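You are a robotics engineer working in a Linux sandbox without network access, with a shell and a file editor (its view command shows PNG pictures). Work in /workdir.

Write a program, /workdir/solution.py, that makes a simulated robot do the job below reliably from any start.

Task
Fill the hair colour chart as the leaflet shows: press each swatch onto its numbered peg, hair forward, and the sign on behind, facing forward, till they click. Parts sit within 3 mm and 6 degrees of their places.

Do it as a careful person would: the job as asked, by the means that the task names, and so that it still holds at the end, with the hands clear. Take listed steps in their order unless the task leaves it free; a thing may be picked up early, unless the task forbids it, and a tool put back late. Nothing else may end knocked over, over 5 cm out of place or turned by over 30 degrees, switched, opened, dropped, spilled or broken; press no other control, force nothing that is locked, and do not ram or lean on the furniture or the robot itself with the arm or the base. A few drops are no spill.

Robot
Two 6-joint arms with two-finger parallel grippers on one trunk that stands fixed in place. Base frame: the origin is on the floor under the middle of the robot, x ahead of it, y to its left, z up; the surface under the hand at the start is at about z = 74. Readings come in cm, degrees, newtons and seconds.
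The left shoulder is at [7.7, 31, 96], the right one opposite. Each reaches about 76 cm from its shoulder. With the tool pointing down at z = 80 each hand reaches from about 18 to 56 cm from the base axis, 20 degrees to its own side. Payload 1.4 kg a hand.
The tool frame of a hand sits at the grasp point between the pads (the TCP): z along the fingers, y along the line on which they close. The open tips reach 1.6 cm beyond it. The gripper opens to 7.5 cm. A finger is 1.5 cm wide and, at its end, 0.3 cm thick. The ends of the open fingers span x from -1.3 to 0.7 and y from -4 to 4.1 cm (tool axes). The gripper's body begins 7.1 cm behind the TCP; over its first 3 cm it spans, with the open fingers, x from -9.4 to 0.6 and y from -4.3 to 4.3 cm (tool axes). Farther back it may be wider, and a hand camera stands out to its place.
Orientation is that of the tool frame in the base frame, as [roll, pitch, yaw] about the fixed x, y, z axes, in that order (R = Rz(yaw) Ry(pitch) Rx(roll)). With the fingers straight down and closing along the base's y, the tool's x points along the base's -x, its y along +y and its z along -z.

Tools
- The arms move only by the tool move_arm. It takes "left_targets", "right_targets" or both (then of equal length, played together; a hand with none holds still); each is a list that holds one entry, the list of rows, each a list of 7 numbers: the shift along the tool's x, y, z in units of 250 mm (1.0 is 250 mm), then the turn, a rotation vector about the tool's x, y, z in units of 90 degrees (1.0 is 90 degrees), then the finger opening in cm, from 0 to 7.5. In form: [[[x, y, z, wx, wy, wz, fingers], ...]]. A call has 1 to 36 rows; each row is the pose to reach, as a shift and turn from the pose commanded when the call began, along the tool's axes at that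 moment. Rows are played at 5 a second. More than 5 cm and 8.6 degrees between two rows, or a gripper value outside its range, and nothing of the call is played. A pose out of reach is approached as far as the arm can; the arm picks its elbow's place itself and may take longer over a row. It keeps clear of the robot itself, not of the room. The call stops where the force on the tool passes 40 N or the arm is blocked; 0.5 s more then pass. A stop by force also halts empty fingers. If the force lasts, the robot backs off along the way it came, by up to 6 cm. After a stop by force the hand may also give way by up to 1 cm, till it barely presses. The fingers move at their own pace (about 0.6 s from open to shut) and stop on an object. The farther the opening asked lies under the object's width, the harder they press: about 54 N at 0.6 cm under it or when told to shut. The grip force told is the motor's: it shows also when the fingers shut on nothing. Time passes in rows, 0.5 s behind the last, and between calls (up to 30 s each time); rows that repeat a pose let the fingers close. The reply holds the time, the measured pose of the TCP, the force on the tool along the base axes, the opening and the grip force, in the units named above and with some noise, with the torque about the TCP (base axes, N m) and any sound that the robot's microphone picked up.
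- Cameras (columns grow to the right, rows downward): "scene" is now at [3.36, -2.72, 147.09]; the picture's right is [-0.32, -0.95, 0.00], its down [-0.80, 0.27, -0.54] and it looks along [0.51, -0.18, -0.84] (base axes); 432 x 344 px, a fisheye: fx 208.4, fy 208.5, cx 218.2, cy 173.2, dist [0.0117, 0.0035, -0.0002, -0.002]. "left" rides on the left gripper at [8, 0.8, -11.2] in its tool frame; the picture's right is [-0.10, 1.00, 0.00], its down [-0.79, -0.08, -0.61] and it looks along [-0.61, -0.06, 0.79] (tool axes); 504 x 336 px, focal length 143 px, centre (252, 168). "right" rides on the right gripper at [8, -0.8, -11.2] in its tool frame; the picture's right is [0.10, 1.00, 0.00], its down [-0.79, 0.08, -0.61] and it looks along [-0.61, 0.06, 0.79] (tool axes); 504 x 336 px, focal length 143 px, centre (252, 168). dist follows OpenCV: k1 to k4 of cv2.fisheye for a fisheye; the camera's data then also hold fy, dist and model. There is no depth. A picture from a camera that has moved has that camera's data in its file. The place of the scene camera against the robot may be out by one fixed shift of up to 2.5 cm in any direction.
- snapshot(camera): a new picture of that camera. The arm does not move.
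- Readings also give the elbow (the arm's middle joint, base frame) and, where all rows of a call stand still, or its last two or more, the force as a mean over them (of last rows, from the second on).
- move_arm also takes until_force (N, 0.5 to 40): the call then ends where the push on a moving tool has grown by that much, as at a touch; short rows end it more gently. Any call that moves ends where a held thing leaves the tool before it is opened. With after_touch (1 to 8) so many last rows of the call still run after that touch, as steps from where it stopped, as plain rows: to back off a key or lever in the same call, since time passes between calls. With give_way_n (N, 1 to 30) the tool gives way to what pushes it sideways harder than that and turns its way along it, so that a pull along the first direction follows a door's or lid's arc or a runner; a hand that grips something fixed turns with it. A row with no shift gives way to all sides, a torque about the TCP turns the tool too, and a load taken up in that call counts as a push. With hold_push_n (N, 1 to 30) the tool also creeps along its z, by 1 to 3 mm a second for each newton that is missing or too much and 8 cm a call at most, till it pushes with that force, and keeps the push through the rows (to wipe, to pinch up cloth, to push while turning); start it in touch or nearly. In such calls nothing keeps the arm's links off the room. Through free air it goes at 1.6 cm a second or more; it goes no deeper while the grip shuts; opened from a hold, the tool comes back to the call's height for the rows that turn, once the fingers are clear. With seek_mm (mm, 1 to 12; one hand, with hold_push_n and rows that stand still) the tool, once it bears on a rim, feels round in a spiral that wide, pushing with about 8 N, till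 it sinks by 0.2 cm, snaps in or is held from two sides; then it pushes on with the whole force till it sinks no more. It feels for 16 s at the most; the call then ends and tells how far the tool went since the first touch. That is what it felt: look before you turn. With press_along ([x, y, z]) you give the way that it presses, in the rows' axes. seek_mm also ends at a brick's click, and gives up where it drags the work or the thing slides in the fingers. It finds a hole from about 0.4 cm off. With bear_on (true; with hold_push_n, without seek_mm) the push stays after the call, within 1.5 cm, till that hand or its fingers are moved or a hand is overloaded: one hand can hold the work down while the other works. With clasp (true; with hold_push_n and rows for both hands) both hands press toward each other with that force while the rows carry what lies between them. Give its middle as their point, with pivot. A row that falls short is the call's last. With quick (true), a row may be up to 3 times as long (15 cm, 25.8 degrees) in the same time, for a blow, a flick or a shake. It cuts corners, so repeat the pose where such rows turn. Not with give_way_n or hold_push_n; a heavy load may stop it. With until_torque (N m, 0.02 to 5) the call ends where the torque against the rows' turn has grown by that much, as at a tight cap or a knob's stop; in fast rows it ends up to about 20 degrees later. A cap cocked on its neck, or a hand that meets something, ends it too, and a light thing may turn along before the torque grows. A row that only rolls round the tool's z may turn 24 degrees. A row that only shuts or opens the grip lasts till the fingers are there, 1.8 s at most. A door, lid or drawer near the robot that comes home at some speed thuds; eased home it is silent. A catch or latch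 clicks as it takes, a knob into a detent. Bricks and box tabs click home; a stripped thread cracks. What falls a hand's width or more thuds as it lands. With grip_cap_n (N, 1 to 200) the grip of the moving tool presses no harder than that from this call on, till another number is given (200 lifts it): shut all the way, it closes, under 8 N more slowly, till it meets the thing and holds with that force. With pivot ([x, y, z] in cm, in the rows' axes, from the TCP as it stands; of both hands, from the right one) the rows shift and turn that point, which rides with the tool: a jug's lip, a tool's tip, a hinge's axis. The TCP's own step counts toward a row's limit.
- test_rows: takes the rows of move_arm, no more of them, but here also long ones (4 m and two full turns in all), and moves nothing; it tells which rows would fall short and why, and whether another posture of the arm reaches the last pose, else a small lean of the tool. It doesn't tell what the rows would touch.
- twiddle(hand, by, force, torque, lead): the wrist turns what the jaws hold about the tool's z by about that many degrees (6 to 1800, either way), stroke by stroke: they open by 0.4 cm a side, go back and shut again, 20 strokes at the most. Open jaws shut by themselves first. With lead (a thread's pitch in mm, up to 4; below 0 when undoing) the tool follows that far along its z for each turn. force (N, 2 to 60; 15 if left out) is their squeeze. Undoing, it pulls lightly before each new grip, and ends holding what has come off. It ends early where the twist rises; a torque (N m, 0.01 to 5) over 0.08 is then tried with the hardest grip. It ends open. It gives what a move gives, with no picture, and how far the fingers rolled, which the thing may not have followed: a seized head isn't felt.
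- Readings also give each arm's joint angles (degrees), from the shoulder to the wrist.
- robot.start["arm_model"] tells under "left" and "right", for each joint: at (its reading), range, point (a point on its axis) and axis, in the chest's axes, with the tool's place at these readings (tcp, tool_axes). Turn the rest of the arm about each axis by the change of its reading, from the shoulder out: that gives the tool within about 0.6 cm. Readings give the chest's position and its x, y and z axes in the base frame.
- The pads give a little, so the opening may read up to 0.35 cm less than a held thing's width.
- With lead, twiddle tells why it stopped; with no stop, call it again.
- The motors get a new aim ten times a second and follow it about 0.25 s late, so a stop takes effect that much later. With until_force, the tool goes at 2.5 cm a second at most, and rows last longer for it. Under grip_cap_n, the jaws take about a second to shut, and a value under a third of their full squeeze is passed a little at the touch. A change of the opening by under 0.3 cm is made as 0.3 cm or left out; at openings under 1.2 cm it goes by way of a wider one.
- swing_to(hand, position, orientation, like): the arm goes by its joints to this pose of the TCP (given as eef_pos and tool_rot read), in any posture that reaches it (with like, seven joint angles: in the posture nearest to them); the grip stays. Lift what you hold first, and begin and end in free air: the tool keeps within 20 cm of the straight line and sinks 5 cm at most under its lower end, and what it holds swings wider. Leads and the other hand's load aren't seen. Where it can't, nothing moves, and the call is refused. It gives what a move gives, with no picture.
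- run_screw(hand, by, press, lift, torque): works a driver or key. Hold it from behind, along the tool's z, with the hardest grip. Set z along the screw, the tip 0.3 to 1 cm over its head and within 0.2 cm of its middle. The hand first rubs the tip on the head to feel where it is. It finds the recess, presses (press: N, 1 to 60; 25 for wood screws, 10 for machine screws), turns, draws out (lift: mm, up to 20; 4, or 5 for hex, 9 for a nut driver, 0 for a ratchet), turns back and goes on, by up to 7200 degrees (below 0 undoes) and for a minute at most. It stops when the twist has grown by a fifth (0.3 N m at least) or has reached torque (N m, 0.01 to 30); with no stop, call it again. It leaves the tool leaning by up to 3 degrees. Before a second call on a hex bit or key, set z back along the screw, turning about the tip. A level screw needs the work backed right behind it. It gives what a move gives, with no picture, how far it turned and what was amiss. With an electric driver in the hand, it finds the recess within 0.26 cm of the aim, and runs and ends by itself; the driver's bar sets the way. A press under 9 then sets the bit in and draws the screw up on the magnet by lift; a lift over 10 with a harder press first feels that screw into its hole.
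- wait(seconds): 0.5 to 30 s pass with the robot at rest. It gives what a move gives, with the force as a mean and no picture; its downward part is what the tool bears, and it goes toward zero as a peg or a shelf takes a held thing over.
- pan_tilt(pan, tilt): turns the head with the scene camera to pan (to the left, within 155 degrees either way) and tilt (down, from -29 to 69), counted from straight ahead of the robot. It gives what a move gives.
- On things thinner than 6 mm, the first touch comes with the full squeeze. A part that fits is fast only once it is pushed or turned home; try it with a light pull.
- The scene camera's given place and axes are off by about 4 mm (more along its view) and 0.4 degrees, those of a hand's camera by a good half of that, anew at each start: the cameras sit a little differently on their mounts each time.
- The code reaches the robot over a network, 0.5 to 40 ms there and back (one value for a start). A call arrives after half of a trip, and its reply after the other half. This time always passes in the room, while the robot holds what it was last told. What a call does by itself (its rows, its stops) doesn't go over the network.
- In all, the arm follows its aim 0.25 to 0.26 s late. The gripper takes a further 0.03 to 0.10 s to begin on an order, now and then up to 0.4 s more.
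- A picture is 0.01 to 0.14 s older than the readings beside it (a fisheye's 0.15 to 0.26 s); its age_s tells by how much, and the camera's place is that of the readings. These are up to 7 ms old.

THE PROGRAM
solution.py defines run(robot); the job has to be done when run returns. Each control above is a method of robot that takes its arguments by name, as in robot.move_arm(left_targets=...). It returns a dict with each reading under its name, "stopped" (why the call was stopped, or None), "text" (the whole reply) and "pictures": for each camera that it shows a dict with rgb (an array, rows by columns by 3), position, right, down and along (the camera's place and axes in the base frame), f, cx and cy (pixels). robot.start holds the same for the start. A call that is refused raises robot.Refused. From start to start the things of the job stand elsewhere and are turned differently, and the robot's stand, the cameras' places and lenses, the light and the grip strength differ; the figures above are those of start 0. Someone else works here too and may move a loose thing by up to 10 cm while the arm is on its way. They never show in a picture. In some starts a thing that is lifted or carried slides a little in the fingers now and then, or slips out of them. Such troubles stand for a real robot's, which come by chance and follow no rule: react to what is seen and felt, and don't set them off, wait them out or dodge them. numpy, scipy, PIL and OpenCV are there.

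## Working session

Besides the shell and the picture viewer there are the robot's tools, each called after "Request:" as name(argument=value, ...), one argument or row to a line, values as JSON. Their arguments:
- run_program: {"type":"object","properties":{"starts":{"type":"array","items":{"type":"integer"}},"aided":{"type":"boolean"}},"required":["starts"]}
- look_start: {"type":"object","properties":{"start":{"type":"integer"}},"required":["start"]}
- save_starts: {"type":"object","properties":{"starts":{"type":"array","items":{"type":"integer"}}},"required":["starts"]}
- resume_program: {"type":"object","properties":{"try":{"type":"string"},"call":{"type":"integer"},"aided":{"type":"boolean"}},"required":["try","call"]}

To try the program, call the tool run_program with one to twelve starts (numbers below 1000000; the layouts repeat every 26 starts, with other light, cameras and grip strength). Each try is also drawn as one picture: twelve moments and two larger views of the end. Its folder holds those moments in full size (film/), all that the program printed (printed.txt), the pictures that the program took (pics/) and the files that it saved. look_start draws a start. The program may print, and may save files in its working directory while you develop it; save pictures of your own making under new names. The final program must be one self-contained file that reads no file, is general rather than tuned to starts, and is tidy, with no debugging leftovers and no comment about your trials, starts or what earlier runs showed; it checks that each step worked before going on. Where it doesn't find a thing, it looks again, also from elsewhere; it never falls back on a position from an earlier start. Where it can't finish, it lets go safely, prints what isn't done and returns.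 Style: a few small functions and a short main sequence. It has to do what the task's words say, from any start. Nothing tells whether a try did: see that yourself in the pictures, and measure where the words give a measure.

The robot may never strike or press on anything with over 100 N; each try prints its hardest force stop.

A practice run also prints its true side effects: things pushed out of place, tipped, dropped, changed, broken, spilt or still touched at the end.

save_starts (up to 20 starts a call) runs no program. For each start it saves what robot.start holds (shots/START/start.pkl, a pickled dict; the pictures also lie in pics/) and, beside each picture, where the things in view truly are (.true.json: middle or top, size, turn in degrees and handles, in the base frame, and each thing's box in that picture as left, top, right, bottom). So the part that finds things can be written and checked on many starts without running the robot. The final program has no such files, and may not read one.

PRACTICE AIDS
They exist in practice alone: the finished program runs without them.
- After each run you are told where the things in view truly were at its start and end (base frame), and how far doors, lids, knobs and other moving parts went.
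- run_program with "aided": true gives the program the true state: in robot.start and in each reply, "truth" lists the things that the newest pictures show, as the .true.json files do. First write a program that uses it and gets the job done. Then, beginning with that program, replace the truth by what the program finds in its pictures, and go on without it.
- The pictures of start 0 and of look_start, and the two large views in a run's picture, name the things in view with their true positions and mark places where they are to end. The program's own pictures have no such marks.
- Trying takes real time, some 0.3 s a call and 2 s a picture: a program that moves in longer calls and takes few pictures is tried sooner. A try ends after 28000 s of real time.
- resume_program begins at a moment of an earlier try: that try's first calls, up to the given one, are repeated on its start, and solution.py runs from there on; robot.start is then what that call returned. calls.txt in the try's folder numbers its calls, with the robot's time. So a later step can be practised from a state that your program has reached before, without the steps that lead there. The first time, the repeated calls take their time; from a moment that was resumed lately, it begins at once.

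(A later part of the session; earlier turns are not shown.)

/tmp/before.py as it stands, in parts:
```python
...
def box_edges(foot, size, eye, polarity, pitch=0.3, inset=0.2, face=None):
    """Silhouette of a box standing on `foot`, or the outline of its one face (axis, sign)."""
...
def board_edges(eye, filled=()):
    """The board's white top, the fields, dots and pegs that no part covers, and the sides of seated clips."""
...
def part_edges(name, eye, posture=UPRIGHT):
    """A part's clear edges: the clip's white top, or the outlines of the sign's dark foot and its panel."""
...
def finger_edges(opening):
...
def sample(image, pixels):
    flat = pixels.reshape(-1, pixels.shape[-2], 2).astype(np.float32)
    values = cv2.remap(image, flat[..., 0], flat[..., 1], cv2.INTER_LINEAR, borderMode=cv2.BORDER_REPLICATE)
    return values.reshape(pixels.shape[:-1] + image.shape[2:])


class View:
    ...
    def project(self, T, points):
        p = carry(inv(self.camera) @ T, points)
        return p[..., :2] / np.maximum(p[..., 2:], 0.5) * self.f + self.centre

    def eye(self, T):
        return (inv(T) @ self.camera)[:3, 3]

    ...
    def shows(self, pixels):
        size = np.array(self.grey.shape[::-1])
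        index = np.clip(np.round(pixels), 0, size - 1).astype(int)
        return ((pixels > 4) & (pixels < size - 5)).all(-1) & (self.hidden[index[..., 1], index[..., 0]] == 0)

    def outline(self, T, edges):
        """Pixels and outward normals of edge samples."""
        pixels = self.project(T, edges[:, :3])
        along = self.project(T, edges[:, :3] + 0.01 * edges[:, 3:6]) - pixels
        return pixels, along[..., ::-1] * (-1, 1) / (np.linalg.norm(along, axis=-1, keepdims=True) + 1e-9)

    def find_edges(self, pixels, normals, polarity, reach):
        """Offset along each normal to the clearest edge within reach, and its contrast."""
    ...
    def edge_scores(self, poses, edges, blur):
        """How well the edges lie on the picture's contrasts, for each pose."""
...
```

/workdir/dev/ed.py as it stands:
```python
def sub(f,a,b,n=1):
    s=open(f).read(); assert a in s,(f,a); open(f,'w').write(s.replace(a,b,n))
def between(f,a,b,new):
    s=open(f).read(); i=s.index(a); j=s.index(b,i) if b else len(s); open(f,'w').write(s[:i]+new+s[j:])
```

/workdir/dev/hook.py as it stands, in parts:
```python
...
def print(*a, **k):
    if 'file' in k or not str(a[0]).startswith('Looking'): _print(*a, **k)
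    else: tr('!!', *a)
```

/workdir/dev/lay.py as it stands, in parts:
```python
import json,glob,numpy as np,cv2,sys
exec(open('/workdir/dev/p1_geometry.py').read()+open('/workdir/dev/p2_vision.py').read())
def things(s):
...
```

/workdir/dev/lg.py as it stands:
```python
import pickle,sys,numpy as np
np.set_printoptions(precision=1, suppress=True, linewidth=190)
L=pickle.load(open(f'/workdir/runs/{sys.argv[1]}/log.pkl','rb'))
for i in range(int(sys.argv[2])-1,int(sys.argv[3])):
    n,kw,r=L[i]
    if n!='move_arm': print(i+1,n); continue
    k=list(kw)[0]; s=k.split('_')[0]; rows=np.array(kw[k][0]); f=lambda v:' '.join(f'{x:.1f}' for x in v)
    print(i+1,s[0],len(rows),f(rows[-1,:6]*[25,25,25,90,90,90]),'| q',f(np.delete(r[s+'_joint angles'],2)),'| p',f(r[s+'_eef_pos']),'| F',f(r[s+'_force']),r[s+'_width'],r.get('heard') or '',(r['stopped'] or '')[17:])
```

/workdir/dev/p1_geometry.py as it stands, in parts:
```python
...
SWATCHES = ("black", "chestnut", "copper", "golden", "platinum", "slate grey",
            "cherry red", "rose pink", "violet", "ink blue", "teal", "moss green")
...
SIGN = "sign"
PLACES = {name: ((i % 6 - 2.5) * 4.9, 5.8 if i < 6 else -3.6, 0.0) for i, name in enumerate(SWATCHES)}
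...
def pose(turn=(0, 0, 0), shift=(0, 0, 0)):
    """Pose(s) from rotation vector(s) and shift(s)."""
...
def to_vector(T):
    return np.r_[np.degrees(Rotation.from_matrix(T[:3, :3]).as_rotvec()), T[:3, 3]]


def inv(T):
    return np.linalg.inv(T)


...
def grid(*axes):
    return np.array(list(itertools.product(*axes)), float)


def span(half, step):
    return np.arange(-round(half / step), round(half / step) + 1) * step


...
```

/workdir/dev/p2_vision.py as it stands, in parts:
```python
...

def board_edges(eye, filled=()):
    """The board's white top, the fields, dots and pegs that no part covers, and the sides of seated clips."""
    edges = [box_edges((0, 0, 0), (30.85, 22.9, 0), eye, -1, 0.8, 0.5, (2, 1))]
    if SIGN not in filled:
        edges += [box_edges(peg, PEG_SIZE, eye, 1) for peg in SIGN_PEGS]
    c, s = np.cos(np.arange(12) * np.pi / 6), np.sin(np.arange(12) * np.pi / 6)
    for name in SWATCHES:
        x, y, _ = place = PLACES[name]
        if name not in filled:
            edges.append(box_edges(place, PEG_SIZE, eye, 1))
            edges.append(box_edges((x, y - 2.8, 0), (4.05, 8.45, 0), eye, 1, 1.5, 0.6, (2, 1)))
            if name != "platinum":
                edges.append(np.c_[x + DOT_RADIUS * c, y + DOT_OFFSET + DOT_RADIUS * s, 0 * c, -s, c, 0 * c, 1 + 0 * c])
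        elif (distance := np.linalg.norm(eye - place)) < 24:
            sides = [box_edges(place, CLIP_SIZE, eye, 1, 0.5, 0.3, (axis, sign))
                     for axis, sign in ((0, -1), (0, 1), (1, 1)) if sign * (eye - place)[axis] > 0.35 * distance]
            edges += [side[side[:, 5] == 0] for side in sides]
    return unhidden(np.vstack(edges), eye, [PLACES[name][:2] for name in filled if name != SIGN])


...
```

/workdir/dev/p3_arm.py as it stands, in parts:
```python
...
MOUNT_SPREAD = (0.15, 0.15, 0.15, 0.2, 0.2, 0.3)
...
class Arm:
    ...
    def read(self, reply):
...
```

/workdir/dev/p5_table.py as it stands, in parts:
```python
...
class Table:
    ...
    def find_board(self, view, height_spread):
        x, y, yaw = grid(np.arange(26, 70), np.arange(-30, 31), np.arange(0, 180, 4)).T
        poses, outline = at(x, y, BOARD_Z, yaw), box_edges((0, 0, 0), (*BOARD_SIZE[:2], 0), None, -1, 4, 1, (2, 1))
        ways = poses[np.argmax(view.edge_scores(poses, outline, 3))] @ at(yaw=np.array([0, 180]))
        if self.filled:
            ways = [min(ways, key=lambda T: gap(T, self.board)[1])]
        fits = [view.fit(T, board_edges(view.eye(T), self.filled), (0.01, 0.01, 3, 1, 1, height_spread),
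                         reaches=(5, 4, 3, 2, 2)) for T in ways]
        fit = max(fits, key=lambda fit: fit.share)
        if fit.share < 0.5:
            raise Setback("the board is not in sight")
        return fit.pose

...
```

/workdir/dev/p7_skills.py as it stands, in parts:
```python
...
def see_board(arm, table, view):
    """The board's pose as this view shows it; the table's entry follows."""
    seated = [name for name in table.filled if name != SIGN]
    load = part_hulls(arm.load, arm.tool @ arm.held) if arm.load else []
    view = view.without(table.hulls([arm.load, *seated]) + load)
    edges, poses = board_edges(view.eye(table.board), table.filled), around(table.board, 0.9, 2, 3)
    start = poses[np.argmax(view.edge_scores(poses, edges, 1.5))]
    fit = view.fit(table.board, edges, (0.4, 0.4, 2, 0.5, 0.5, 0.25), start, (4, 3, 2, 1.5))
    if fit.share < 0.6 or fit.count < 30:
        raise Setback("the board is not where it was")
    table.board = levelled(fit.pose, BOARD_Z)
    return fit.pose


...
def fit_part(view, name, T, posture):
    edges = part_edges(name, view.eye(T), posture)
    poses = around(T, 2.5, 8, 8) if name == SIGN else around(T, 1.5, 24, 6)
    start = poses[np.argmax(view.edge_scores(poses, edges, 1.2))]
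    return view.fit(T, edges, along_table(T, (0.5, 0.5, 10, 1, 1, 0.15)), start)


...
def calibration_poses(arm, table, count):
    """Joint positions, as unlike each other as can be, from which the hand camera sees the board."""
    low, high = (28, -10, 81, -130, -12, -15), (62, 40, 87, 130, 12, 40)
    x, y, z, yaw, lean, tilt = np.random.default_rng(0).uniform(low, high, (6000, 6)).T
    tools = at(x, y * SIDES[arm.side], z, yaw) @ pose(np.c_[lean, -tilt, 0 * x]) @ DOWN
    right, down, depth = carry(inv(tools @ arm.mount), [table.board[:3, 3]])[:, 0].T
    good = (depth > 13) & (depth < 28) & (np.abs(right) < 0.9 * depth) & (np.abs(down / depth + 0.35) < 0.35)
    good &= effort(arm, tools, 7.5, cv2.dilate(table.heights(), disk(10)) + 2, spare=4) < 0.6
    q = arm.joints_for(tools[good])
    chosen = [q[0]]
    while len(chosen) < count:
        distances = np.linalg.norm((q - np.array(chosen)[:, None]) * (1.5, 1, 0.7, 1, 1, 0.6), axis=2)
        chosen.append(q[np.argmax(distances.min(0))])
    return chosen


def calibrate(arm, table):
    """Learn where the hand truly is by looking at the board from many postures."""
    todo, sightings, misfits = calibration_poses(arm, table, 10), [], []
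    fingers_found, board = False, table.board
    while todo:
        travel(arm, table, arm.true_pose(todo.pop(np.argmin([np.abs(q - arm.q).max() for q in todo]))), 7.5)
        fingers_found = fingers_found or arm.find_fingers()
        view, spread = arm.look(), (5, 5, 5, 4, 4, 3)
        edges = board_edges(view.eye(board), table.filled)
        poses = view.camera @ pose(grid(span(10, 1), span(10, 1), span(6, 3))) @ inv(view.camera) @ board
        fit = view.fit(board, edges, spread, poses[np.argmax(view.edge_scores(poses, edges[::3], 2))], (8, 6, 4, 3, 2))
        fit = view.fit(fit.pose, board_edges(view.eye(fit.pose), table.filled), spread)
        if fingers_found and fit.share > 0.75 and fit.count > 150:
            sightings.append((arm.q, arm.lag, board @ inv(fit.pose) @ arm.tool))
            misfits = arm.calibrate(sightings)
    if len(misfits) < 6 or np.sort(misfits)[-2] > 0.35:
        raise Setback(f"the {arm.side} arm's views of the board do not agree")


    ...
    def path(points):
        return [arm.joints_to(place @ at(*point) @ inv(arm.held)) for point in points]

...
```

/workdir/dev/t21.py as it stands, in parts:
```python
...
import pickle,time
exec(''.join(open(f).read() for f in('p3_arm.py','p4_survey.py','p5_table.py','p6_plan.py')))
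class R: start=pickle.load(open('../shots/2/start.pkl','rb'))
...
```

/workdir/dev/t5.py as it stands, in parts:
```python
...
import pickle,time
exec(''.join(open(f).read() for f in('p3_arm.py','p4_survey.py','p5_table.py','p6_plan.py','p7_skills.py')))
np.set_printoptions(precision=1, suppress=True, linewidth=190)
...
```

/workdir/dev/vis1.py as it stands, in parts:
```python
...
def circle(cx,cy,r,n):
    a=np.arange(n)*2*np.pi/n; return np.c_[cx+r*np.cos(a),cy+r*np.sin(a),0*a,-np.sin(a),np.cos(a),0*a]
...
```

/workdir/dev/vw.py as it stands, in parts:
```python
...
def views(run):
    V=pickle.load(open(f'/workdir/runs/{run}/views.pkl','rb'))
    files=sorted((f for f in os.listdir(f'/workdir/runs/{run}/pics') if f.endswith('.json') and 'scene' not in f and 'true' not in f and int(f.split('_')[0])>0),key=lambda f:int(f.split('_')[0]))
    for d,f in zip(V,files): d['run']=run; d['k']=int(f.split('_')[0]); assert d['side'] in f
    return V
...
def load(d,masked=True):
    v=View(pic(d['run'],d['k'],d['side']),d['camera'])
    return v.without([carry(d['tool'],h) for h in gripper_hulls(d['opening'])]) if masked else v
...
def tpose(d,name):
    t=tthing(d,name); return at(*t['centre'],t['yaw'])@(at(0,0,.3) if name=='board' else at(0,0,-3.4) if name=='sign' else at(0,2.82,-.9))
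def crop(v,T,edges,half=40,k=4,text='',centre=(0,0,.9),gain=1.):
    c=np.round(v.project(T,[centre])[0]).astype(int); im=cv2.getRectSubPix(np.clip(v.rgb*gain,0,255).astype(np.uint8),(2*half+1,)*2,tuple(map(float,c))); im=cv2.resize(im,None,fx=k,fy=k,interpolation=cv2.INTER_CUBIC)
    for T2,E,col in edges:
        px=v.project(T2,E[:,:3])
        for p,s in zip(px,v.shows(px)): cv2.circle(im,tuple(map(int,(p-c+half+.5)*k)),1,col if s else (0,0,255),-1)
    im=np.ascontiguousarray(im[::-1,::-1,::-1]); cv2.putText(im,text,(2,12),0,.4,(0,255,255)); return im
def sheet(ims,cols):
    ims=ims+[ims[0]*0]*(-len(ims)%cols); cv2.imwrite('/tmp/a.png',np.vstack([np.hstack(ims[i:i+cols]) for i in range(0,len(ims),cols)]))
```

```bash
cd /workdir/dev; cat > t26.py <<'E'
from vw import *
import sys
run=sys.argv[1]
V=views(run); ims=[]
for d in V[:int(sys.argv[2])]:
    if d['by']=='find_fingers':
        v=load(d,False); f=v.fit(d['tool'],finger_edges(d['opening']),MOUNT_SPREAD,reaches=(6,4,3,2,1.5)); print(d['n'],'fingers',f.share,f.count,to_vector(inv(d['tool'])@f.pose)); continue
    if d['by']!='calibrate': continue
    view=load(d); board=d['board']; spread=(5,5,5,4,4,3)
    edges = board_edges(view.eye(board), [])
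    poses = view.camera @ pose(grid(span(10, 1), span(10, 1), span(6, 3))) @ inv(view.camera) @ board
    fit = view.fit(board, edges, spread, poses[np.argmax(view.edge_scores(poses, edges[::3], 2))], (8, 6, 4, 3, 2))
    fit = view.fit(fit.pose, board_edges(view.eye(fit.pose), []), spread)
    print(d['n'],d['side'],round(fit.share,2),fit.count,to_vector(inv(board)@fit.pose),d['q'].round())
    im=np.clip(view.rgb,0,255).astype(np.uint8).copy(); E=board_edges(view.eye(fit.pose), []); px=view.project(fit.pose,E[:,:3])
    im=cv2.resize(im,None,fx=1.5,fy=1.5)
    for p,s in zip(px,view.shows(px)):
        if s and len(sys.argv)<4: cv2.circle(im,tuple(map(int,(p+.5)*1.5)),0,(255,0,0),-1)
    ims.append(np.ascontiguousarray(im[::-1,::-1,::-1]))
sheet(ims[:4],2)
E
python t26.py 039_start217 24
```

```text
10 fingers 1.0 60 [-0.27 -0.04  0.13 -0.14 -0.03  0.25]
12 left 0.63 326 [-3.    1.31 -0.66 -0.44  0.52  0.8 ] [ -9.  31. 103.  14.  27.  21.]
15 left 0.74 447 [-2.39  2.63 -0.96 -0.77 -0.05 -0.45] [-43.   1. 137.   8.  18.  38.]
18 left 0.71 303 [-2.87  2.9   0.67 -0.58  0.25 -0.19] [-37.  18. 107.  57.   4.  90.]
21 left 0.7 330 [-3.43  2.44  0.59 -0.24  0.28  0.4 ] [-24.  59.  54.  65.  36. 101.]
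24 left 0.78 387 [-1.34  3.63  0.73 -0.8   0.94 -1.3 ] [-64.  61.  49.  72.  -9.  31.]
27 left 0.69 346 [ 0.59  0.48 -0.12 -0.45  0.29 -0.49] [-17.  42.  82.  61.  14. -29.]
30 left 0.76 364 [ 0.45 -0.19  0.88  0.14  0.22 -0.14] [-41.  21. 123.   4. -20. -42.]
33 left 0.71 324 [ 0.27  0.44 -0.13 -0.13 -0.04 -0.2 ] [-25.  14. 121.  35.   9. -88.]
36 left 0.84 401 [ 0.18  0.06 -0.03  0.06  0.05 -0.09] [ -50.   34.   93.   49.  -26. -107.]
39 left 0.83 421 [ 0.02  0.7  -0.28 -0.24 -0.06 -0.21] [ -37.   57.   54.   75.    8. -106.]
49 fingers 0.95 57 [-0.13 -0.04  0.06  0.    0.01 -0.02]
51 left 0.66 350 [-0.13  0.16 -0.06  0.02 -0.02 -0.08] [ -7.  33. 101.  15.  31.  23.]
54 left 0.73 438 [-0.56  0.4  -0.08 -0.16 -0.06 -0.05] [-40.   1. 136.  10.  23.  40.]
57 left 0.8 347 [-0.23  0.42 -0.08 -0.03  0.17 -0.13] [-34.  19. 107.  57.   7.  91.]
60 left 0.73 349 [-0.   -0.16  0.19 -0.13  0.02 -0.33] [-23.  60.  53.  67.  39. 103.]
63 left 0.77 384 [-0.26 -0.27  0.26  0.06 -0.26  0.2 ] [-62.  59.  53.  70.  -6.  32.]
66 left 0.69 348 [ 0.44  0.27 -0.04 -0.41  0.25 -0.39] [-15.  43.  80.  62.  17. -28.]
69 left 0.71 324 [ 0.47 -0.25  0.34  0.08  0.16 -0.02] [-22.  15. 120.  36.  13. -86.]
72 left 0.84 402 [ 0.36 -0.21  0.25  0.08  0.03 -0.02] [ -48.   33.   94.   49.  -23. -105.]
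75 left 0.74 380 [-0.03  0.43 -0.23 -0.37 -0.01 -0.29] [ -35.   57.   55.   75.   11. -105.]
78 left 0.7 341 [ 0.2  -0.45  0.77  0.24  0.15  0.08] [-39.  21. 123.   4. -16. -41.]
88 fingers 0.9166666666666666 55 [ 0.04 -0.03 -0.02 -0.    0.01  0.01]
90 left 0.67 336 [ 0.26  0.35  0.03 -0.39  0.33 -0.33] [-15.  44.  79.  63.  17. -28.]
```

View /tmp/a.png

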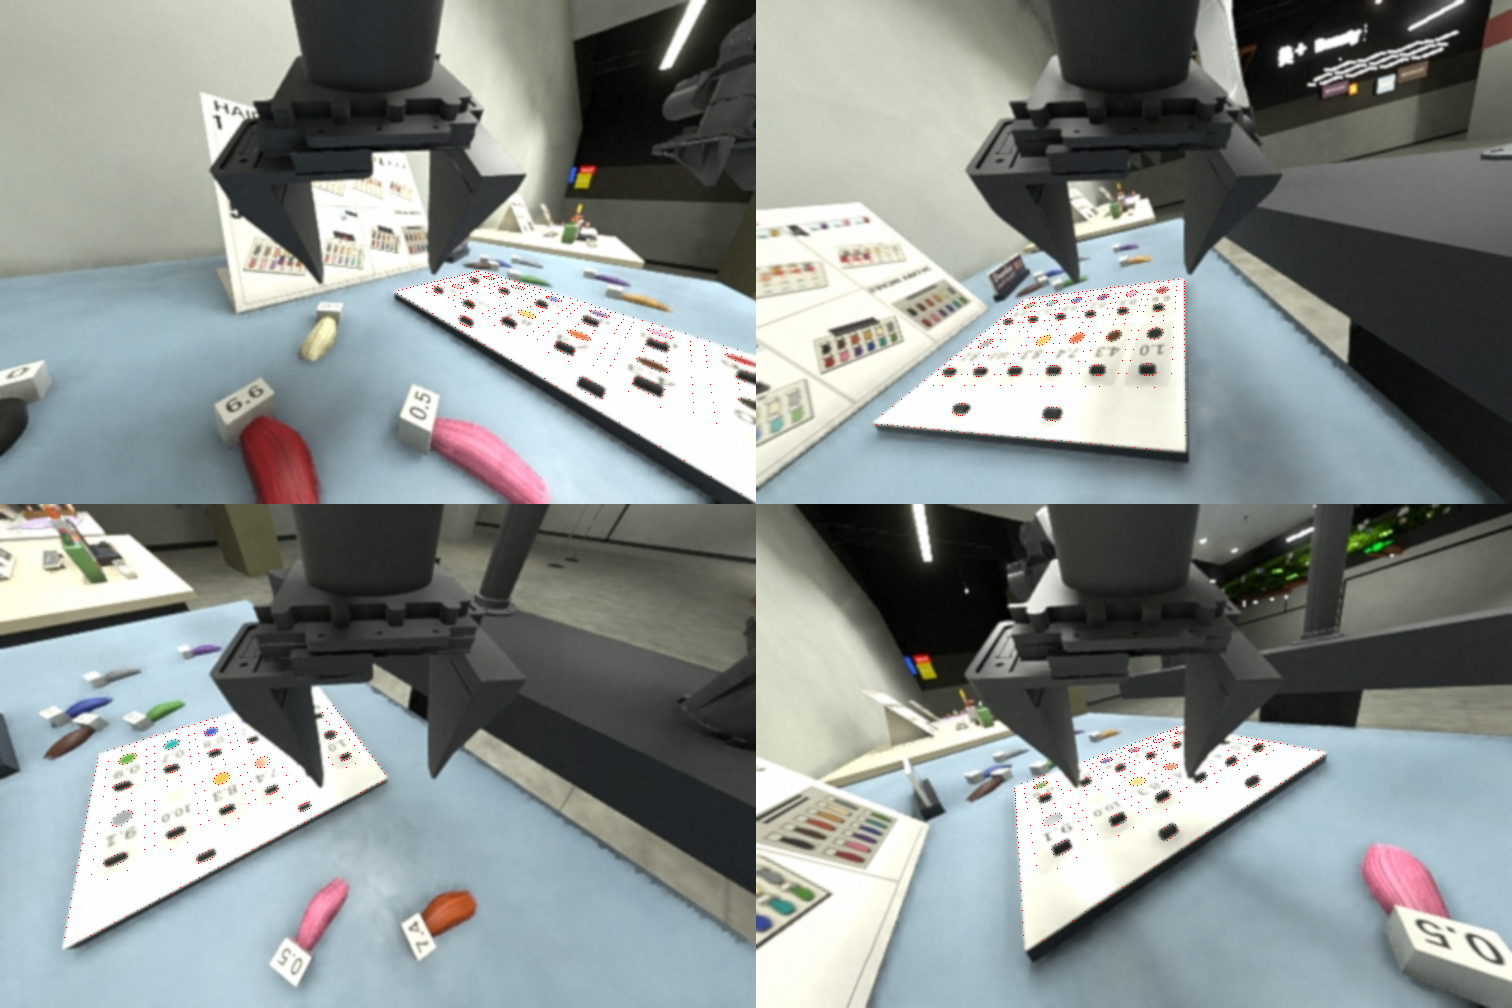

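```bash
cd /workdir/dev; cat > t27.py <<'E'
from vw import *
import sys,glob
for run in sorted(os.path.basename(p) for p in glob.glob('/workdir/runs/03[89]_*')):
    V=views(run); G=[];C=[]; sh=[]
    for d in [d for d in V if d['by']=='calibrate'][:20:3]:
        view=load(d); board=d['board']; spread=(5,5,5,4,4,3)
        edges = board_edges(view.eye(board), [])
        poses = view.camera @ pose(grid(span(10, 1), span(10, 1), span(6, 3))) @ inv(view.camera) @ board
        fit = view.fit(board, edges, spread, poses[np.argmax(view.edge_scores(poses, edges[::3], 2))], (8, 6, 4, 3, 2))
        fit = view.fit(fit.pose, board_edges(view.eye(fit.pose), []), spread); sh.append(fit.share)
        E=np.vstack([box_edges((PLACES[n][0],PLACES[n][1] - 2.8, 0), (4.05, 8.45, 0), None, 1, 1.5, 0.6, (2, 1)) for n in SWATCHES])
        px,nm=view.outline(fit.pose,E); s=view.shows(px); o,c=view.find_edges(px,nm,E[:,6],1.5)
        G+=list(sample(view.grey,px[None])[0][s]); C+=list(c[s])
    G=np.array(G);C=np.array(C)
    print(run,'share',np.round([min(sh),np.median(sh)],2),'grey',np.percentile(G,[10,50,90]).round(),'found by grey',[(lo,int(m.sum()),round(float((C[m]>2.5).mean()),2)) for lo,hi in((0,235),(235,242),(242,247),(247,251),(251,256)) if (m:=(G>=lo)&(G<hi)).sum()>10])
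E
python t27.py
```

```text
038_start103 share [0.92 0.96] grey [148. 186. 212.] found by grey [(0, 1003, 0.95)]
038_start104 share [0.93 0.99] grey [139. 159. 172.] found by grey [(0, 979, 0.97)]
038_start200 share [0.95 0.99] grey [150. 183. 218.] found by grey [(0, 992, 0.97)]
038_start201 share [0.21 0.94] grey [131. 173. 199.] found by grey [(0, 961, 0.69)]
038_start202 share [0.92 0.96] grey [163. 199. 223.] found by grey [(0, 1011, 0.96)]
038_start203 share [0.92 0.97] grey [162. 193. 205.] found by grey [(0, 1002, 0.95)]
038_start204 share [0.91 0.98] grey [141. 167. 182.] found by grey [(0, 943, 0.96)]
038_start205 share [0.86 0.97] grey [139. 156. 188.] found by grey [(0, 982, 0.93)]
038_start206 share [0.96 0.98] grey [179. 203. 222.] found by grey [(0, 959, 0.97), (247, 11, 0.45)]
038_start207 share [0.92 0.95] grey [135. 161. 184.] found by grey [(0, 1000, 0.95)]
038_start218 share [0.91 0.99] grey [138. 173. 188.] found by grey [(0, 1063, 0.97)]
038_start220 share [0.91 0.98] grey [139. 171. 187.] found by grey [(0, 1037, 0.97)]
039_start208 share [0.95 0.98] grey [164. 191. 214.] found by grey [(0, 992, 0.97)]
039_start209 share [0.9  0.98] grey [131. 186. 218.] found by grey [(0, 948, 0.97)]
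039_start210 share [0.88 0.97] grey [188. 205. 232.] found by grey [(0, 1006, 0.94), (235, 21, 0.86)]
039_start211 share [0.91 0.93] grey [128. 157. 172.] found by grey [(0, 1052, 0.94)]
039_start212 share [0.94 0.96] grey [141. 163. 178.] found by grey [(0, 1023, 0.96)]
039_start213 share [0.93 0.99] grey [138. 170. 184.] found by grey [(0, 951, 0.98)]
039_start214 share [0.68 0.95] grey [164. 199. 254.] found by grey [(0, 679, 0.99), (235, 19, 1.0), (242, 20, 0.95), (247, 69, 0.87), (251, 252, 0.27)]
039_start215 share [0.92 1.  ] grey [136. 161. 171.] found by grey [(0, 1012, 0.98)]
039_start216 share [0.88 0.98] grey [148. 195. 217.] found by grey [(0, 918, 0.97)]
039_start217 share [0.63 0.74] grey [248. 254. 255.] found by grey [(0, 51, 1.0), (235, 19, 1.0), (242, 20, 0.9), (247, 50, 0.88), (251, 855, 0.1)]
039_start219 share [0.97 0.99] grey [137. 174. 185.] found by grey [(0, 1040, 0.98)]
039_start221 share [0.97 0.99] grey [140. 166. 185.] found by grey [(0, 973, 1.0)]
```

```bash
cd /workdir/dev; grep -n "board_edges" p*.py; python - <<'E'
from ed import *
sub('p2_vision.py','''def board_edges(eye, filled=()):
    """The board's white top, the fields, dots and pegs that no part covers, and the sides of seated clips."""
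    edges =''','''def board_edges(view, T, filled):
    """The board's white top, the fields, dots and pegs that no part covers, and the sides of seated clips."""
    eye = view.eye(T)
    edges =''')
sub('p2_vision.py','''            edges.append(box_edges((x, y - 2.8, 0), (4.05, 8.45, 0), eye, 1, 1.5, 0.6, (2, 1)))
''','''            field = box_edges((x, y - 2.8, 0), (4.05, 8.45, 0), eye, 1, 1.5, 0.6, (2, 1))
            edges.append(field[sample(view.grey, view.project(T, field[:, :3])) < 251])     # glare wipes it out
''')
sub('p5_table.py','board_edges(view.eye(T), self.filled)','board_edges(view, T, self.filled)')
sub('p7_skills.py','board_edges(view.eye(table.board), table.filled)','board_edges(view, table.board, table.filled)')
sub('p7_skills.py','board_edges(view.eye(board), table.filled)','board_edges(view, board, table.filled)')
sub('p7_skills.py','board_edges(view.eye(fit.pose), table.filled)','board_edges(view, fit.pose, table.filled)')
sub('p7_skills.py','np.random.default_rng(0).uniform','np.random.default_rng(round(arm.reply["t"])).uniform')
sub('p7_skills.py','fit.share > 0.75 and fit.count > 150','fit.share > 0.7 and fit.count > 150')
for f in('t26.py','t27.py'):
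    s=open(f).read().replace('board_edges(view.eye(board), [])','board_edges(view,board, [])').replace('board_edges(view.eye(fit.pose), [])','board_edges(view,fit.pose, [])'); open(f,'w').write(s)
E
python t26.py 039_start217 12; cat p4_survey.py; grep -n "sign" ../runs/039_start214/trace.txt | head -8;  sed -n '/PICK sign/,$p' ../runs/039_start214/trace.txt | head -20
```

```text
p2_vision.py:31:def board_edges(eye, filled=()):
p5_table.py:79:        fits = [view.fit(T, board_edges(view.eye(T), self.filled), (0.01, 0.01, 3, 1, 1, height_spread),
p7_skills.py:41:    edges, poses = board_edges(view.eye(table.board), table.filled), around(table.board, 0.9, 2, 3)
p7_skills.py:179:        edges = board_edges(view.eye(board), table.filled)
p7_skills.py:182:        fit = view.fit(fit.pose, board_edges(view.eye(fit.pose), table.filled), spread)
10 fingers 1.0 60 [-0.27 -0.04  0.13 -0.14 -0.03  0.25]
12 left 0.88 323 [-2.99  1.31 -0.66 -0.44  0.52  0.8 ] [ -9.  31. 103.  14.  27.  21.]
15 left 0.98 440 [-2.39  2.62 -0.95 -0.77 -0.05 -0.45] [-43.   1. 137.   8.  18.  38.]
18 left 0.96 304 [-2.87  2.9   0.67 -0.58  0.25 -0.19] [-37.  18. 107.  57.   4.  90.]
21 left 0.96 330 [-3.44  2.45  0.58 -0.24  0.28  0.4 ] [-24.  59.  54.  65.  36. 101.]
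24 left 0.99 381 [-1.33  3.63  0.74 -0.8   0.94 -1.3 ] [-64.  61.  49.  72.  -9.  31.]
27 left 1.0 346 [ 0.59  0.48 -0.12 -0.45  0.29 -0.49] [-17.  42.  82.  61.  14. -29.]
30 left 0.98 359 [ 0.46 -0.19  0.89  0.14  0.23 -0.14] [-41.  21. 123.   4. -20. -42.]
33 left 1.0 324 [ 0.27  0.44 -0.13 -0.13 -0.04 -0.2 ] [-25.  14. 121.  35.   9. -88.]
36 left 0.99 399 [ 0.19  0.05 -0.03  0.06  0.05 -0.09] [ -50.   34.   93.   49.  -26. -107.]
39 left 0.99 413 [ 0.02  0.7  -0.28 -0.24 -0.06 -0.21] [ -37.   57.   54.   75.    8. -106.]
49 fingers 0.95 57 [-0.13 -0.04  0.06  0.    0.01 -0.02]


# ---------------------------------------------------------------- finding things by their colours

TABLE_COLOUR, WHITE, CLIP_COLOUR = (105, 125, 140), (184, 189, 185), (150, 156, 155)
SIGN_DARK, SIGN_FACE = (26, 29, 34), (58, 50, 57)
HAIR_COLOURS = dict(zip(SWATCHES, (
    (38, 42, 45), (64, 50, 44), (122, 69, 48), (130, 105, 54), (155, 155, 132), (90, 98, 104),
    (104, 38, 43), (152, 92, 115), (68, 50, 98), (42, 58, 113), (36, 100, 102), (58, 95, 48))))
CELL = 0.25
MAP_POINTS = np.dstack(np.meshgrid(np.arange(95, 15, -CELL), np.arange(62, -62, -CELL), indexing="ij"))


def map_cells(points):
    """Column and row of points on the map of the table."""
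    return (MAP_POINTS[0, 0] - points[..., :2])[..., ::-1] / CELL


def shade(rgb):
    """Colour coordinates in which light and shadow count less than hue."""
    mixing = np.float32([[0.7, -0.4, 0.15], [-0.7, -0.4, 0.15], [0, 0.8, 0.15]])
    return np.log(np.asarray(rgb, np.float32) + 15) @ mixing


def unlike(a, b):
    """From 0 for equal shades to 1 for quite different ones."""
    d = np.square(a - b).sum(-1)
    return d / (d + 0.15 ** 2)


def from_above(picture, drop):
    """The head camera's fisheye picture, redrawn as a pinhole view straight down."""
    lens = at(z=-drop) @ camera_pose(picture)
    x, y, z = lens[:3, 3]
    ahead, left = np.moveaxis(MAP_POINTS, -1, 0)
    rays = carry(inv(lens), np.dstack([ahead, left, 0 * left + TABLE_Z]))
    off_axis = np.linalg.norm(rays[..., :2], axis=-1, keepdims=True)
    angle = np.arctan2(off_axis, rays[..., 2:])
    angle = angle * np.polyval([*picture["dist"][::-1], 1], angle ** 2)
    centre = picture["cx"] - 0.5, picture["cy"] - 0.5
    pixels = rays[..., :2] / off_axis * angle * (picture["f"], picture["fy"]) + centre
    column, row = map_cells(np.array([x, y])) + 0.5
    rgb = sample(np.asarray(picture["rgb"], np.float32), pixels)
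    return View({"rgb": rgb, "f": (z - TABLE_Z) / CELL, "cx": column, "cy": row}, at(x, y, z, -90) @ pose((180, 0, 0)))


def even_shades(view):
    """The view's shades with the camera's tint and the fall of light taken out by the table's colour."""
    shades, table = shade(view.rgb), shade(TABLE_COLOUR)
    u, v = np.meshgrid(*(np.linspace(-1, 1, n, dtype=np.float32) for n in view.grey.shape[::-1]))
    terms = np.dstack([u ** 0, u, v, u * u, u * v, v * v])
    some, seen = terms[::6, ::6][view.hidden[::6, ::6] == 0], shades[::6, ::6][view.hidden[::6, ::6] == 0] - table
    trust = np.exp(-np.square(seen / 0.2).sum(-1))
    for stiffness, width in ((1e4, 0.1), (1e4, 0.06), (3, 0.05), (0.3, 0.04), (0.3, 0.04)):
        weighted = some.T * trust
        drift = np.linalg.solve(weighted @ some + np.diag([1e-3] + [stiffness] * 5), weighted @ seen)
        trust = np.exp(-np.square((seen - some @ drift) / width).sum(-1))
    return shades - terms @ drift.astype(np.float32)


def box_patches(foot, size, colours, pitch):
    """Rows of point (3), normal times area (3) and shade (3); colours go -x, +x, -y, +y, -z, +z."""
    counts = np.maximum(np.round(np.divide(size, pitch)), 1)
    rows = []
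    for (axis, sign), colour in zip(itertools.product(range(3), (-1, 1)), colours):
        points = grid(*([sign / 2] if a == axis else (np.arange(n) + 0.5) / n - 0.5 for a, n in enumerate(counts)))
        normal = np.eye(3)[axis] * sign * np.prod(size) / size[axis] / len(points)
        rows += [[*((point + (0, 0, 0.5)) * size + foot), *normal, *shade(colour)] for point in points]
    return np.array(rows)


def patches(name):
    if name == SIGN:
        return np.vstack([box_patches((0, 0, 0), SIGN_FOOT, [SIGN_DARK] * 6, 2),
                          box_patches((0, 0, SIGN_FOOT[2]), SIGN_PANEL, [WHITE, WHITE, SIGN_FACE] + [WHITE] * 3, 2)])
    hair = [[x * width + HAIR_SWEEP[name] * (-y - 0.9), y, 1.1, 0, 0, 0.8, *shade(HAIR_COLOURS[name])] for x in (-1, 1)
            for y, width in ((-1.8, 0.3), (-2.6, 0.45), (-3.4, 0.6), (-4.2, 0.6), (-5, 0.5), (-5.7, 0.3))]
    return np.vstack([box_patches((0, 0, 0), CLIP_SIZE, [CLIP_COLOUR] * 6, (0.9, 0.9, 1.8)), hair])


class Colours:
    """A view's colours, set against those of the table, the board and the seated swatches."""

    def __init__(self, view, table):
        self.view, shades = view, even_shades(view)
        on_board = view.covered([carry(table.board, corners((0, 0, 0), (*BOARD_SIZE[:2], 0)))])[..., None] > 0
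        self.oddness = unlike(shades, np.where(on_board, shade(WHITE), shade(TABLE_COLOUR)))
        for name in set(table.filled) - {SIGN}:
            hair = view.covered([carry(table.place(name), hair_hull(name))], 3) > 0
            self.oddness[hair] = np.minimum(self.oddness[hair], unlike(shades[hair], shade(HAIR_COLOURS[name])))
        self.layers = np.dstack([shades, self.oddness])

    def likeness(self, name, poses):
        """How much better the part at each pose explains the picture than its absence does (at best 1)."""
        model, scores = patches(name), []
        for chunk in np.array_split(poses, 1 + len(poses) * len(model) // 200000):
            rays = carry(inv(chunk), [self.view.camera[:3, 3]]) - model[:, :3]
            area = np.maximum((rays * model[:, 3:6]).sum(-1), 0) / np.linalg.norm(rays, axis=-1)
            pixels = self.view.project(chunk, model[:, :3])
            seen = sample(self.layers, pixels)
            gain = (seen[..., 3] - unlike(seen[..., :3], model[:, 6:])) * self.view.shows(pixels)
            scores.append((gain * area).sum(-1) / area.sum(-1))
        return np.concatenate(scores)

    def refine(self, name, T, searches):
        """The likeliest pose near T and its likeness; each search is a shift, a turn and a number of steps."""
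        for search in searches:
            poses = around(T, *search)
            scores = self.likeness(name, poses)
            T = poses[np.argmax(scores)]
        return T, scores.max()

    def hair_name(self, name, T):
        """The swatch whose colour is nearest to that of the hair lying as this one would at T."""
        seen = np.median(sample(self.layers, self.view.project(T, patches(name)[-12:, :3]))[:, :3], axis=0)
        return min(SWATCHES, key=lambda other: unlike(seen, shade(HAIR_COLOURS[other])))
215:551 PICK sign right (-2, 0, 15, 45, 0, 0)
218:565   SETBACK in pick the fingers missed the sign share 0.86/108
219:565 !! Looking again: the fingers missed the sign
220:572 survey [42.82  0.96] -90 missing [] tilted [('hair c', [70.6, -20.4, 74.8], 100)] off ['sign']
221:572   SETBACK in advance the fallen sign is out of reach share 0.94/146
222:572 !! Looking again: the fallen sign is out of reach
223:575 survey [42.82  0.96] -90 missing [] tilted [('hair c', [70.6, -20.4, 74.8], 100)] off ['sign']
224:575   SETBACK in advance the fallen sign is out of reach share 0.94/146
551 PICK sign right (-2, 0, 15, 45, 0, 0)
554  part ['1.00/107', '0.35/36', '0.38/39'] [-0.85  0.06  0.21 -0.26]  
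557  part2 share 0.86/108 [-0.09  0.03 -0.01  0.07]
565   SETBACK in pick the fingers missed the sign share 0.86/108
565 !! Looking again: the fingers missed the sign
572 survey [42.82  0.96] -90 missing [] tilted [('hair c', [70.6, -20.4, 74.8], 100)] off ['sign']
572   SETBACK in advance the fallen sign is out of reach share 0.94/146
572 !! Looking again: the fallen sign is out of reach
575 survey [42.82  0.96] -90 missing [] tilted [('hair c', [70.6, -20.4, 74.8], 100)] off ['sign']
575   SETBACK in advance the fallen sign is out of reach share 0.94/146
575 !! Looking again: the fallen sign is out of reach
578 survey [42.82  0.96] -90 missing [] tilted [('hair c', [70.6, -20.4, 74.8], 100)] off ['sign']
578   SETBACK in advance the fallen sign is out of reach share 0.94/146
578 !! Looking again: the fallen sign is out of reach
581 survey [42.82  0.95] -90 missing [] tilted [('hair c', [70.6, -20.4, 74.8], 100)] off ['sign']
581   SETBACK in advance the fallen sign is out of reach share 0.94/146
581 !! Looking again: the fallen sign is out of reach
584 survey [42.82  0.95] -90 missing [] tilted [('hair c', [70.6, -20.4, 74.8], 100)] off ['sign']
584   SETBACK in advance the fallen sign is out of reach share 0.94/146
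584 !! Looking again: the fallen sign is out of reach
```

```bash
cd /workdir/dev; python lg.py 039_start214 550 568; python - <<'E'
import glob,re,os
for p in sorted(glob.glob('/workdir/runs/03[2-9]_*/trace.txt')):
    L=open(p).read().split('\n')
    for i,l in enumerate(L):
        if 'PICK sign' in l:
            print(p.split('/')[3],l, '|', ' '.join(x[4:] for x in L[i+1:i+5] if 'held' in x or 'SETB' in x or 'not taken' in x)); break
E
```

```text
550 r 4 -0.1 -0.0 -0.1 -0.2 -0.0 0.1 | q 27.3 44.5 90.8 43.5 90.9 27.6 | p 39.5 -10.7 77.5 | F 0.7 0.2 -0.6 3.63  
551 r 3 -0.4 0.1 -4.2 -0.5 -0.9 -0.1 | q 27.3 40.8 88.4 49.7 90.9 27.6 | p 39.5 -10.8 81.0 | F 0.0 0.1 -1.5 3.63  
552 r 20 -32.1 -7.2 -2.4 -31.5 -31.6 63.8 | q 6.2 64.4 47.8 23.6 86.8 74.1 | p 71.5 -17.7 85.8 | F -4.5 -0.6 0.3 3.33  
553 r 1 0.2 0.1 -0.5 0.3 -0.0 -0.5 | q 6.3 64.3 47.9 23.5 86.9 74.0 | p 71.5 -17.6 85.8 | F -2.2 0.9 0.6 3.33  
554 snapshot
555 r 3 1.2 -3.4 3.7 0.8 -0.4 0.6 | q 6.6 68.5 49.0 18.4 87.5 75.0 | p 71.8 -17.4 81.7 | F 0.5 -0.2 1.3 3.33  
556 r 1 -0.5 0.9 -0.5 -0.5 0.0 0.0 | q 6.5 68.6 49.0 18.2 87.4 74.9 | p 71.9 -17.5 81.8 | F 0.0 -0.2 -0.6 3.33  
557 snapshot
558 r 1 0.1 0.5 -0.3 -1.5 -0.7 -0.6 | q 6.6 68.3 50.8 16.4 87.8 74.9 | p 71.8 -17.4 81.3 | F 4.4 0.8 -0.7 3.33  
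559 r 3 0.8 -4.0 3.1 1.9 0.8 0.4 | q 6.6 70.8 53.0 11.1 87.6 74.8 | p 71.7 -17.5 78.3 | F -3.0 -0.8 2.2 3.33  
560 r 2 -1.2 1.2 -2.2 -1.9 -0.7 0.1 | q 5.9 67.9 58.3 9.1 87.4 74.6 | p 70.8 -18.3 78.5 | F 3.9 0.3 -1.1 2.64  
561 r 1 -0.2 -0.8 -0.8 0.0 0.0 0.0 | q 5.5 64.6 64.5 6.5 87.4 74.4 | p 69.7 -18.9 78.7 | F 8.1 0.8 -2.2 2.05  
562 r 1 -0.1 -1.0 -0.6 0.0 0.0 0.0 | q 5.0 62.5 70.0 3.3 86.7 74.0 | p 68.6 -19.4 78.2 | F 4.1 0.4 -1.0 1.65  
563 r 1 -0.1 -1.2 -0.3 0.0 0.0 0.0 | q 4.4 60.8 74.7 0.5 86.4 73.3 | p 67.5 -20.0 77.7 | F 2.0 0.5 -0.9 1.35  
564 r 1 0.4 -1.3 1.5 1.7 0.4 0.6 | q 4.6 62.1 71.7 1.4 86.5 73.8 | p 68.4 -19.8 78.0 | F -6.2 0.7 2.0 1.35  
565 r 4 -0.1 0.9 -0.5 -1.0 -0.4 -0.2 | q 4.6 62.1 71.5 1.6 86.5 73.8 | p 68.5 -19.8 78.1 | F -0.4 -0.1 0.4 0.0  
566 r 4 -0.0 0.1 -0.1 -0.0 0.0 -0.0 | q 4.6 62.1 71.5 1.6 86.5 73.8 | p 68.5 -19.8 78.2 | F 0.0 0.0 0.0 3.0  
567 r 4 -1.1 4.6 -4.2 -1.0 -0.3 -0.1 | q 4.6 56.2 70.5 8.5 86.5 73.8 | p 68.4 -19.7 83.1 | F -0.3 -0.9 -2.0 3.0  
568 r 28 -13.1 -27.9 -42.5 42.8 21.7 -19.9 | q -41.1 8.3 100.0 74.4 89.5 4.6 | p 25.5 -46.4 96.3 | F 2.0 -0.2 -0.2 3.0  
034_start20 528 PICK sign right (2, 0, 0, 45, 0, 0) |  held 0.44 [-0.   -0.02 -0.    0.05 -0.    0.01]
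034_start21 646 PICK sign right (2, 0, 0, 60, 0, 0) |  held 0.44 [ 0.   -0.26 -0.    0.35  0.   -0.08]
034_start22 556 PICK sign right (2, 180, 30, 30, 0, 0) |  held 0.45 [ 0.    0.07 -0.   -0.21  0.   -0.35]
034_start23 587 PICK sign right (0, 180, 30, 35, 0, 0) |  held 0.43 [ 0.   -0.14 -0.    0.19  0.   -0.32]
034_start24 569 PICK sign right (0, 180, 0, 40, 0, 0) |  held 0.43 [ 0.    0.22 -0.   -0.12  0.   -0.28]
034_start25 585 PICK sign right (-2, 0, 30, 20, 0, 0) |  held 0.43 [ 0.   -0.06  0.    0.24  0.   -0.33]
038_start103 599 PICK sign right (-2, 180, -20, 25, 0, 0) |  held 0.44 [ 0.   -0.18  0.    0.23  0.   -0.08]
038_start104 578 PICK sign right (0, 0, 0, 45, 0, 0) |  held 0.43 [-0.    0.05 -0.   -0.03 -0.   -0.16]
038_start200 561 PICK sign right (0, 180, 0, 35, 0, 0) |  held 0.44 [ 0.    0.08  0.    0.01  0.   -0.17]
038_start201 610 PICK sign right (2, 180, 15, 40, 0, 0) |  held 0.43 [ 0.   -0.18  0.    0.24  0.   -0.17]
038_start202 549 PICK sign right (2, 0, 0, 45, 0, 0) |  held 0.44 [ 0.   -0.15  0.    0.17  0.   -0.05]
038_start203 632 PICK sign right (2, 0, 0, 60, 0, 0) |  held 0.44 [ 0.    0.04 -0.    0.21  0.   -0.3 ]
038_start204 529 PICK sign right (2, 180, 30, 30, 0, 0) |  held 0.44 [ 0.   -0.04 -0.   -0.14  0.   -0.08]
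038_start205 549 PICK sign right (2, 180, 30, 30, 0, 0) |  held 0.42 [ 0.   -0.89 -0.    0.42  0.   -0.83]
038_start206 593 PICK sign right (0, 180, 0, 40, 0, 0) |  held 0.43 [ 0.    0.05 -0.   -0.12  0.   -0.21]
038_start207 579 PICK sign right (0, 0, 30, 20, 0, 0) |  held 0.43 [ 0.   -0.15  0.    0.14  0.   -0.28]
038_start218 538 PICK sign right (0, 0, 0, 25, 0, 0) |  held 0.43 [ 0.    0.05 -0.   -0.03  0.   -0.07]
038_start220 595 PICK sign right (0, 180, 0, 35, 0, 0) |  held 0.46 [ 0.   -0.08  0.    0.16  0.   -0.02]
039_start208 594 PICK sign right (0, 0, 0, 45, 0, 0) |  held 0.46 [ 0.   -0.01  0.   -0.02  0.   -0.2 ]
039_start209 556 PICK sign right (2, 0, -20, 25, 0, 0) |  held 0.44 [ 0.   -0.03 -0.   -0.14  0.   -0.04]
039_start210 506 PICK sign right (-2, 0, 15, 60, 0, 0) |  held 0.43 [ 0.    0.04 -0.   -0.01  0.   -0.02]
039_start211 647 PICK sign right (0, 180, 30, 30, 0, 0) |  held 0.44 [ 0.   -0.11 -0.    0.11  0.    0.04]
039_start212 656 PICK sign right (0, 0, 0, 25, 0, 0) |  held 0.46 [-0.   -0.1  -0.    0.02 -0.    0.02]
039_start213 638 PICK sign right (2, 180, 15, 40, 0, 0) |  held 0.43 [ 0.   -0.18  0.    0.06  0.   -0.07]
039_start214 551 PICK sign right (-2, 0, 15, 45, 0, 0) |   SETBACK in pick the fingers missed the sign share 0.86/108
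039_start215 723 PICK sign right (0, 0, 40, -30, 0, 1) |  held 1.7 [-0.    0.   -0.7  -0.24 -0.24 -0.2 ]
039_start216 553 PICK sign right (0, 180, 30, 25, 0, 0) |  held 0.42 [ 0.   -0.01  0.   -0.14  0.   -0.39]
039_start219 679 PICK sign right (0, 180, 0, 50, 0, 0) |  held 0.44 [ 0.    0.23  0.   -0.29  0.   -0.24]
039_start221 454 PICK sign right (2, 180, 30, 40, 0, 0) |  held 0.44 [ 0.   -0.24  0.   -0.24  0.   -0.16]
```

```bash
cd /workdir/dev; cat > t28.py <<'E'
from vw import *
import sys
ims=[]
for a in sys.argv[1:]:
    run,n=a.split(':'); V=views(run)
    for d in V:
        if d['n'] in map(int,n.split(',')):
            v=load(d); T=d['parts'][SIGN]; f=fit_part(v,SIGN,T,0)
            Tt=tpose(d,'sign'); B=tpose(d,'board')
            print(d['n'],'fit',to_vector(f.pose).round(2),f.share,'true',to_vector(Tt), 'board off',to_vector(d['board'])-to_vector(B))
            ims.append(crop(v,f.pose,[(f.pose,part_edges(SIGN,v.eye(f.pose)),(255,0,0))],half=120,k=3,text=a,centre=(0,0,3)))
sheet(ims,2)
E
python t28.py 039_start214:554,557 038_start202:552,555; python lg.py 038_start202 549 566
```

```text
554 fit [  0.08  -0.32 -60.85  72.55 -20.78  73.74] 1.0 true [  0.    0.  -61.   73.2 -19.7  74. ] board off [ 0.    0.    0.14 -0.73 -0.9   0.  ]
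557 fit [  0.08  -0.54 -60.96  72.54 -20.8   73.83] 0.864 true [  0.    0.  -61.   73.2 -19.7  74. ] board off [ 0.    0.    0.14 -0.73 -0.9   0.  ]
552 fit [  0.06  -0.63 -94.7   71.86 -17.33  73.81] 1.0 true [ -0.   -0.  -94.   72.9 -17.7  74. ] board off [ 0.    0.   -0.11 -1.17  0.55  0.  ]
555 fit [ -0.08  -0.36 -94.79  71.86 -17.41  73.77] 0.8727272727272727 true [ -0.   -0.  -94.   72.9 -17.7  74. ] board off [ 0.    0.   -0.11 -1.17  0.55  0.  ]
549 r 3 -0.5 0.2 -4.5 -0.8 -1.0 0.0 | q 33.5 62.3 48.6 68.1 91.9 34.7 | p 44.3 -2.3 81.0 | F -0.8 -0.9 -1.7 3.63  
550 r 26 -29.0 -18.3 -2.3 -31.9 -30.6 90.1 | q 5.5 64.5 47.7 25.7 95.2 98.0 | p 72.9 -20.7 85.9 | F -0.6 0.5 0.4 3.34  
551 r 1 0.3 -0.1 -0.2 0.3 0.2 -0.7 | q 5.6 64.5 47.8 25.7 95.2 98.0 | p 72.9 -20.6 86.0 | F 1.3 0.4 0.9 3.34  
552 snapshot
553 r 3 0.3 -3.8 3.4 0.6 -2.0 1.3 | q 6.3 66.6 52.7 19.3 97.2 99.9 | p 72.6 -20.5 81.9 | F -4.4 -0.2 1.0 3.34  
554 r 1 -0.2 0.8 -0.7 -0.3 0.4 -0.0 | q 6.2 66.6 52.7 19.1 97.1 99.9 | p 72.7 -20.5 81.9 | F 3.2 0.9 -0.4 3.34  
555 snapshot
556 r 1 0.2 -1.3 1.2 0.4 -0.4 0.1 | q 6.3 67.0 53.1 17.8 97.5 100.2 | p 72.8 -20.5 81.6 | F -1.8 -0.4 1.3 3.34  
557 r 2 -0.1 -1.9 2.0 0.1 0.2 -0.5 | q 6.3 70.1 54.0 13.9 97.5 100.0 | p 72.7 -20.5 78.5 | F -0.1 -0.2 1.5 3.34  
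558 r 2 0.1 1.4 -2.3 -2.0 0.1 0.7 | q 6.6 66.4 60.7 10.6 97.7 100.3 | p 71.8 -20.4 79.1 | F 3.5 -0.3 -1.9 2.62  
559 r 2 -0.0 -0.9 -0.8 0.0 -0.0 -0.0 | q 6.8 63.3 66.5 8.2 97.8 100.3 | p 70.5 -20.2 79.1 | F 5.7 0.0 -1.9 2.12  
560 r 1 -0.1 -1.1 -0.6 0.0 -0.0 -0.0 | q 7.2 61.2 72.0 5.4 98.3 100.6 | p 69.1 -20.1 78.5 | F 3.7 0.4 -0.9 1.64  
561 r 1 0.1 -1.2 -0.4 0.1 0.6 -0.0 | q 7.4 59.7 76.1 3.3 98.2 100.8 | p 68.1 -20.0 78.0 | F 4.3 -0.9 -1.4 1.32  
562 r 1 -0.9 -0.9 1.7 0.9 -0.7 -0.2 | q 7.1 60.8 74.8 3.2 98.0 100.5 | p 68.5 -20.3 77.7 | F -4.6 0.2 0.5 1.32  
563 r 4 0.3 0.0 -0.6 0.5 -0.1 -0.2 | q 7.1 60.8 74.9 2.3 98.1 100.6 | p 68.7 -20.2 77.9 | F -0.4 0.3 0.0 0.44  
564 r 1 0.1 0.3 0.0 -0.9 0.1 0.2 | q 7.2 60.8 74.9 2.2 98.1 100.6 | p 68.7 -20.2 78.0 | F 1.6 0.4 0.2 0.44  
565 snapshot
566 r 3 0.2 3.5 -3.3 -1.1 0.3 0.1 | q 7.2 56.7 74.9 7.5 98.1 100.6 | p 68.3 -20.2 80.8 | F 1.9 0.2 -2.5 0.44  
```

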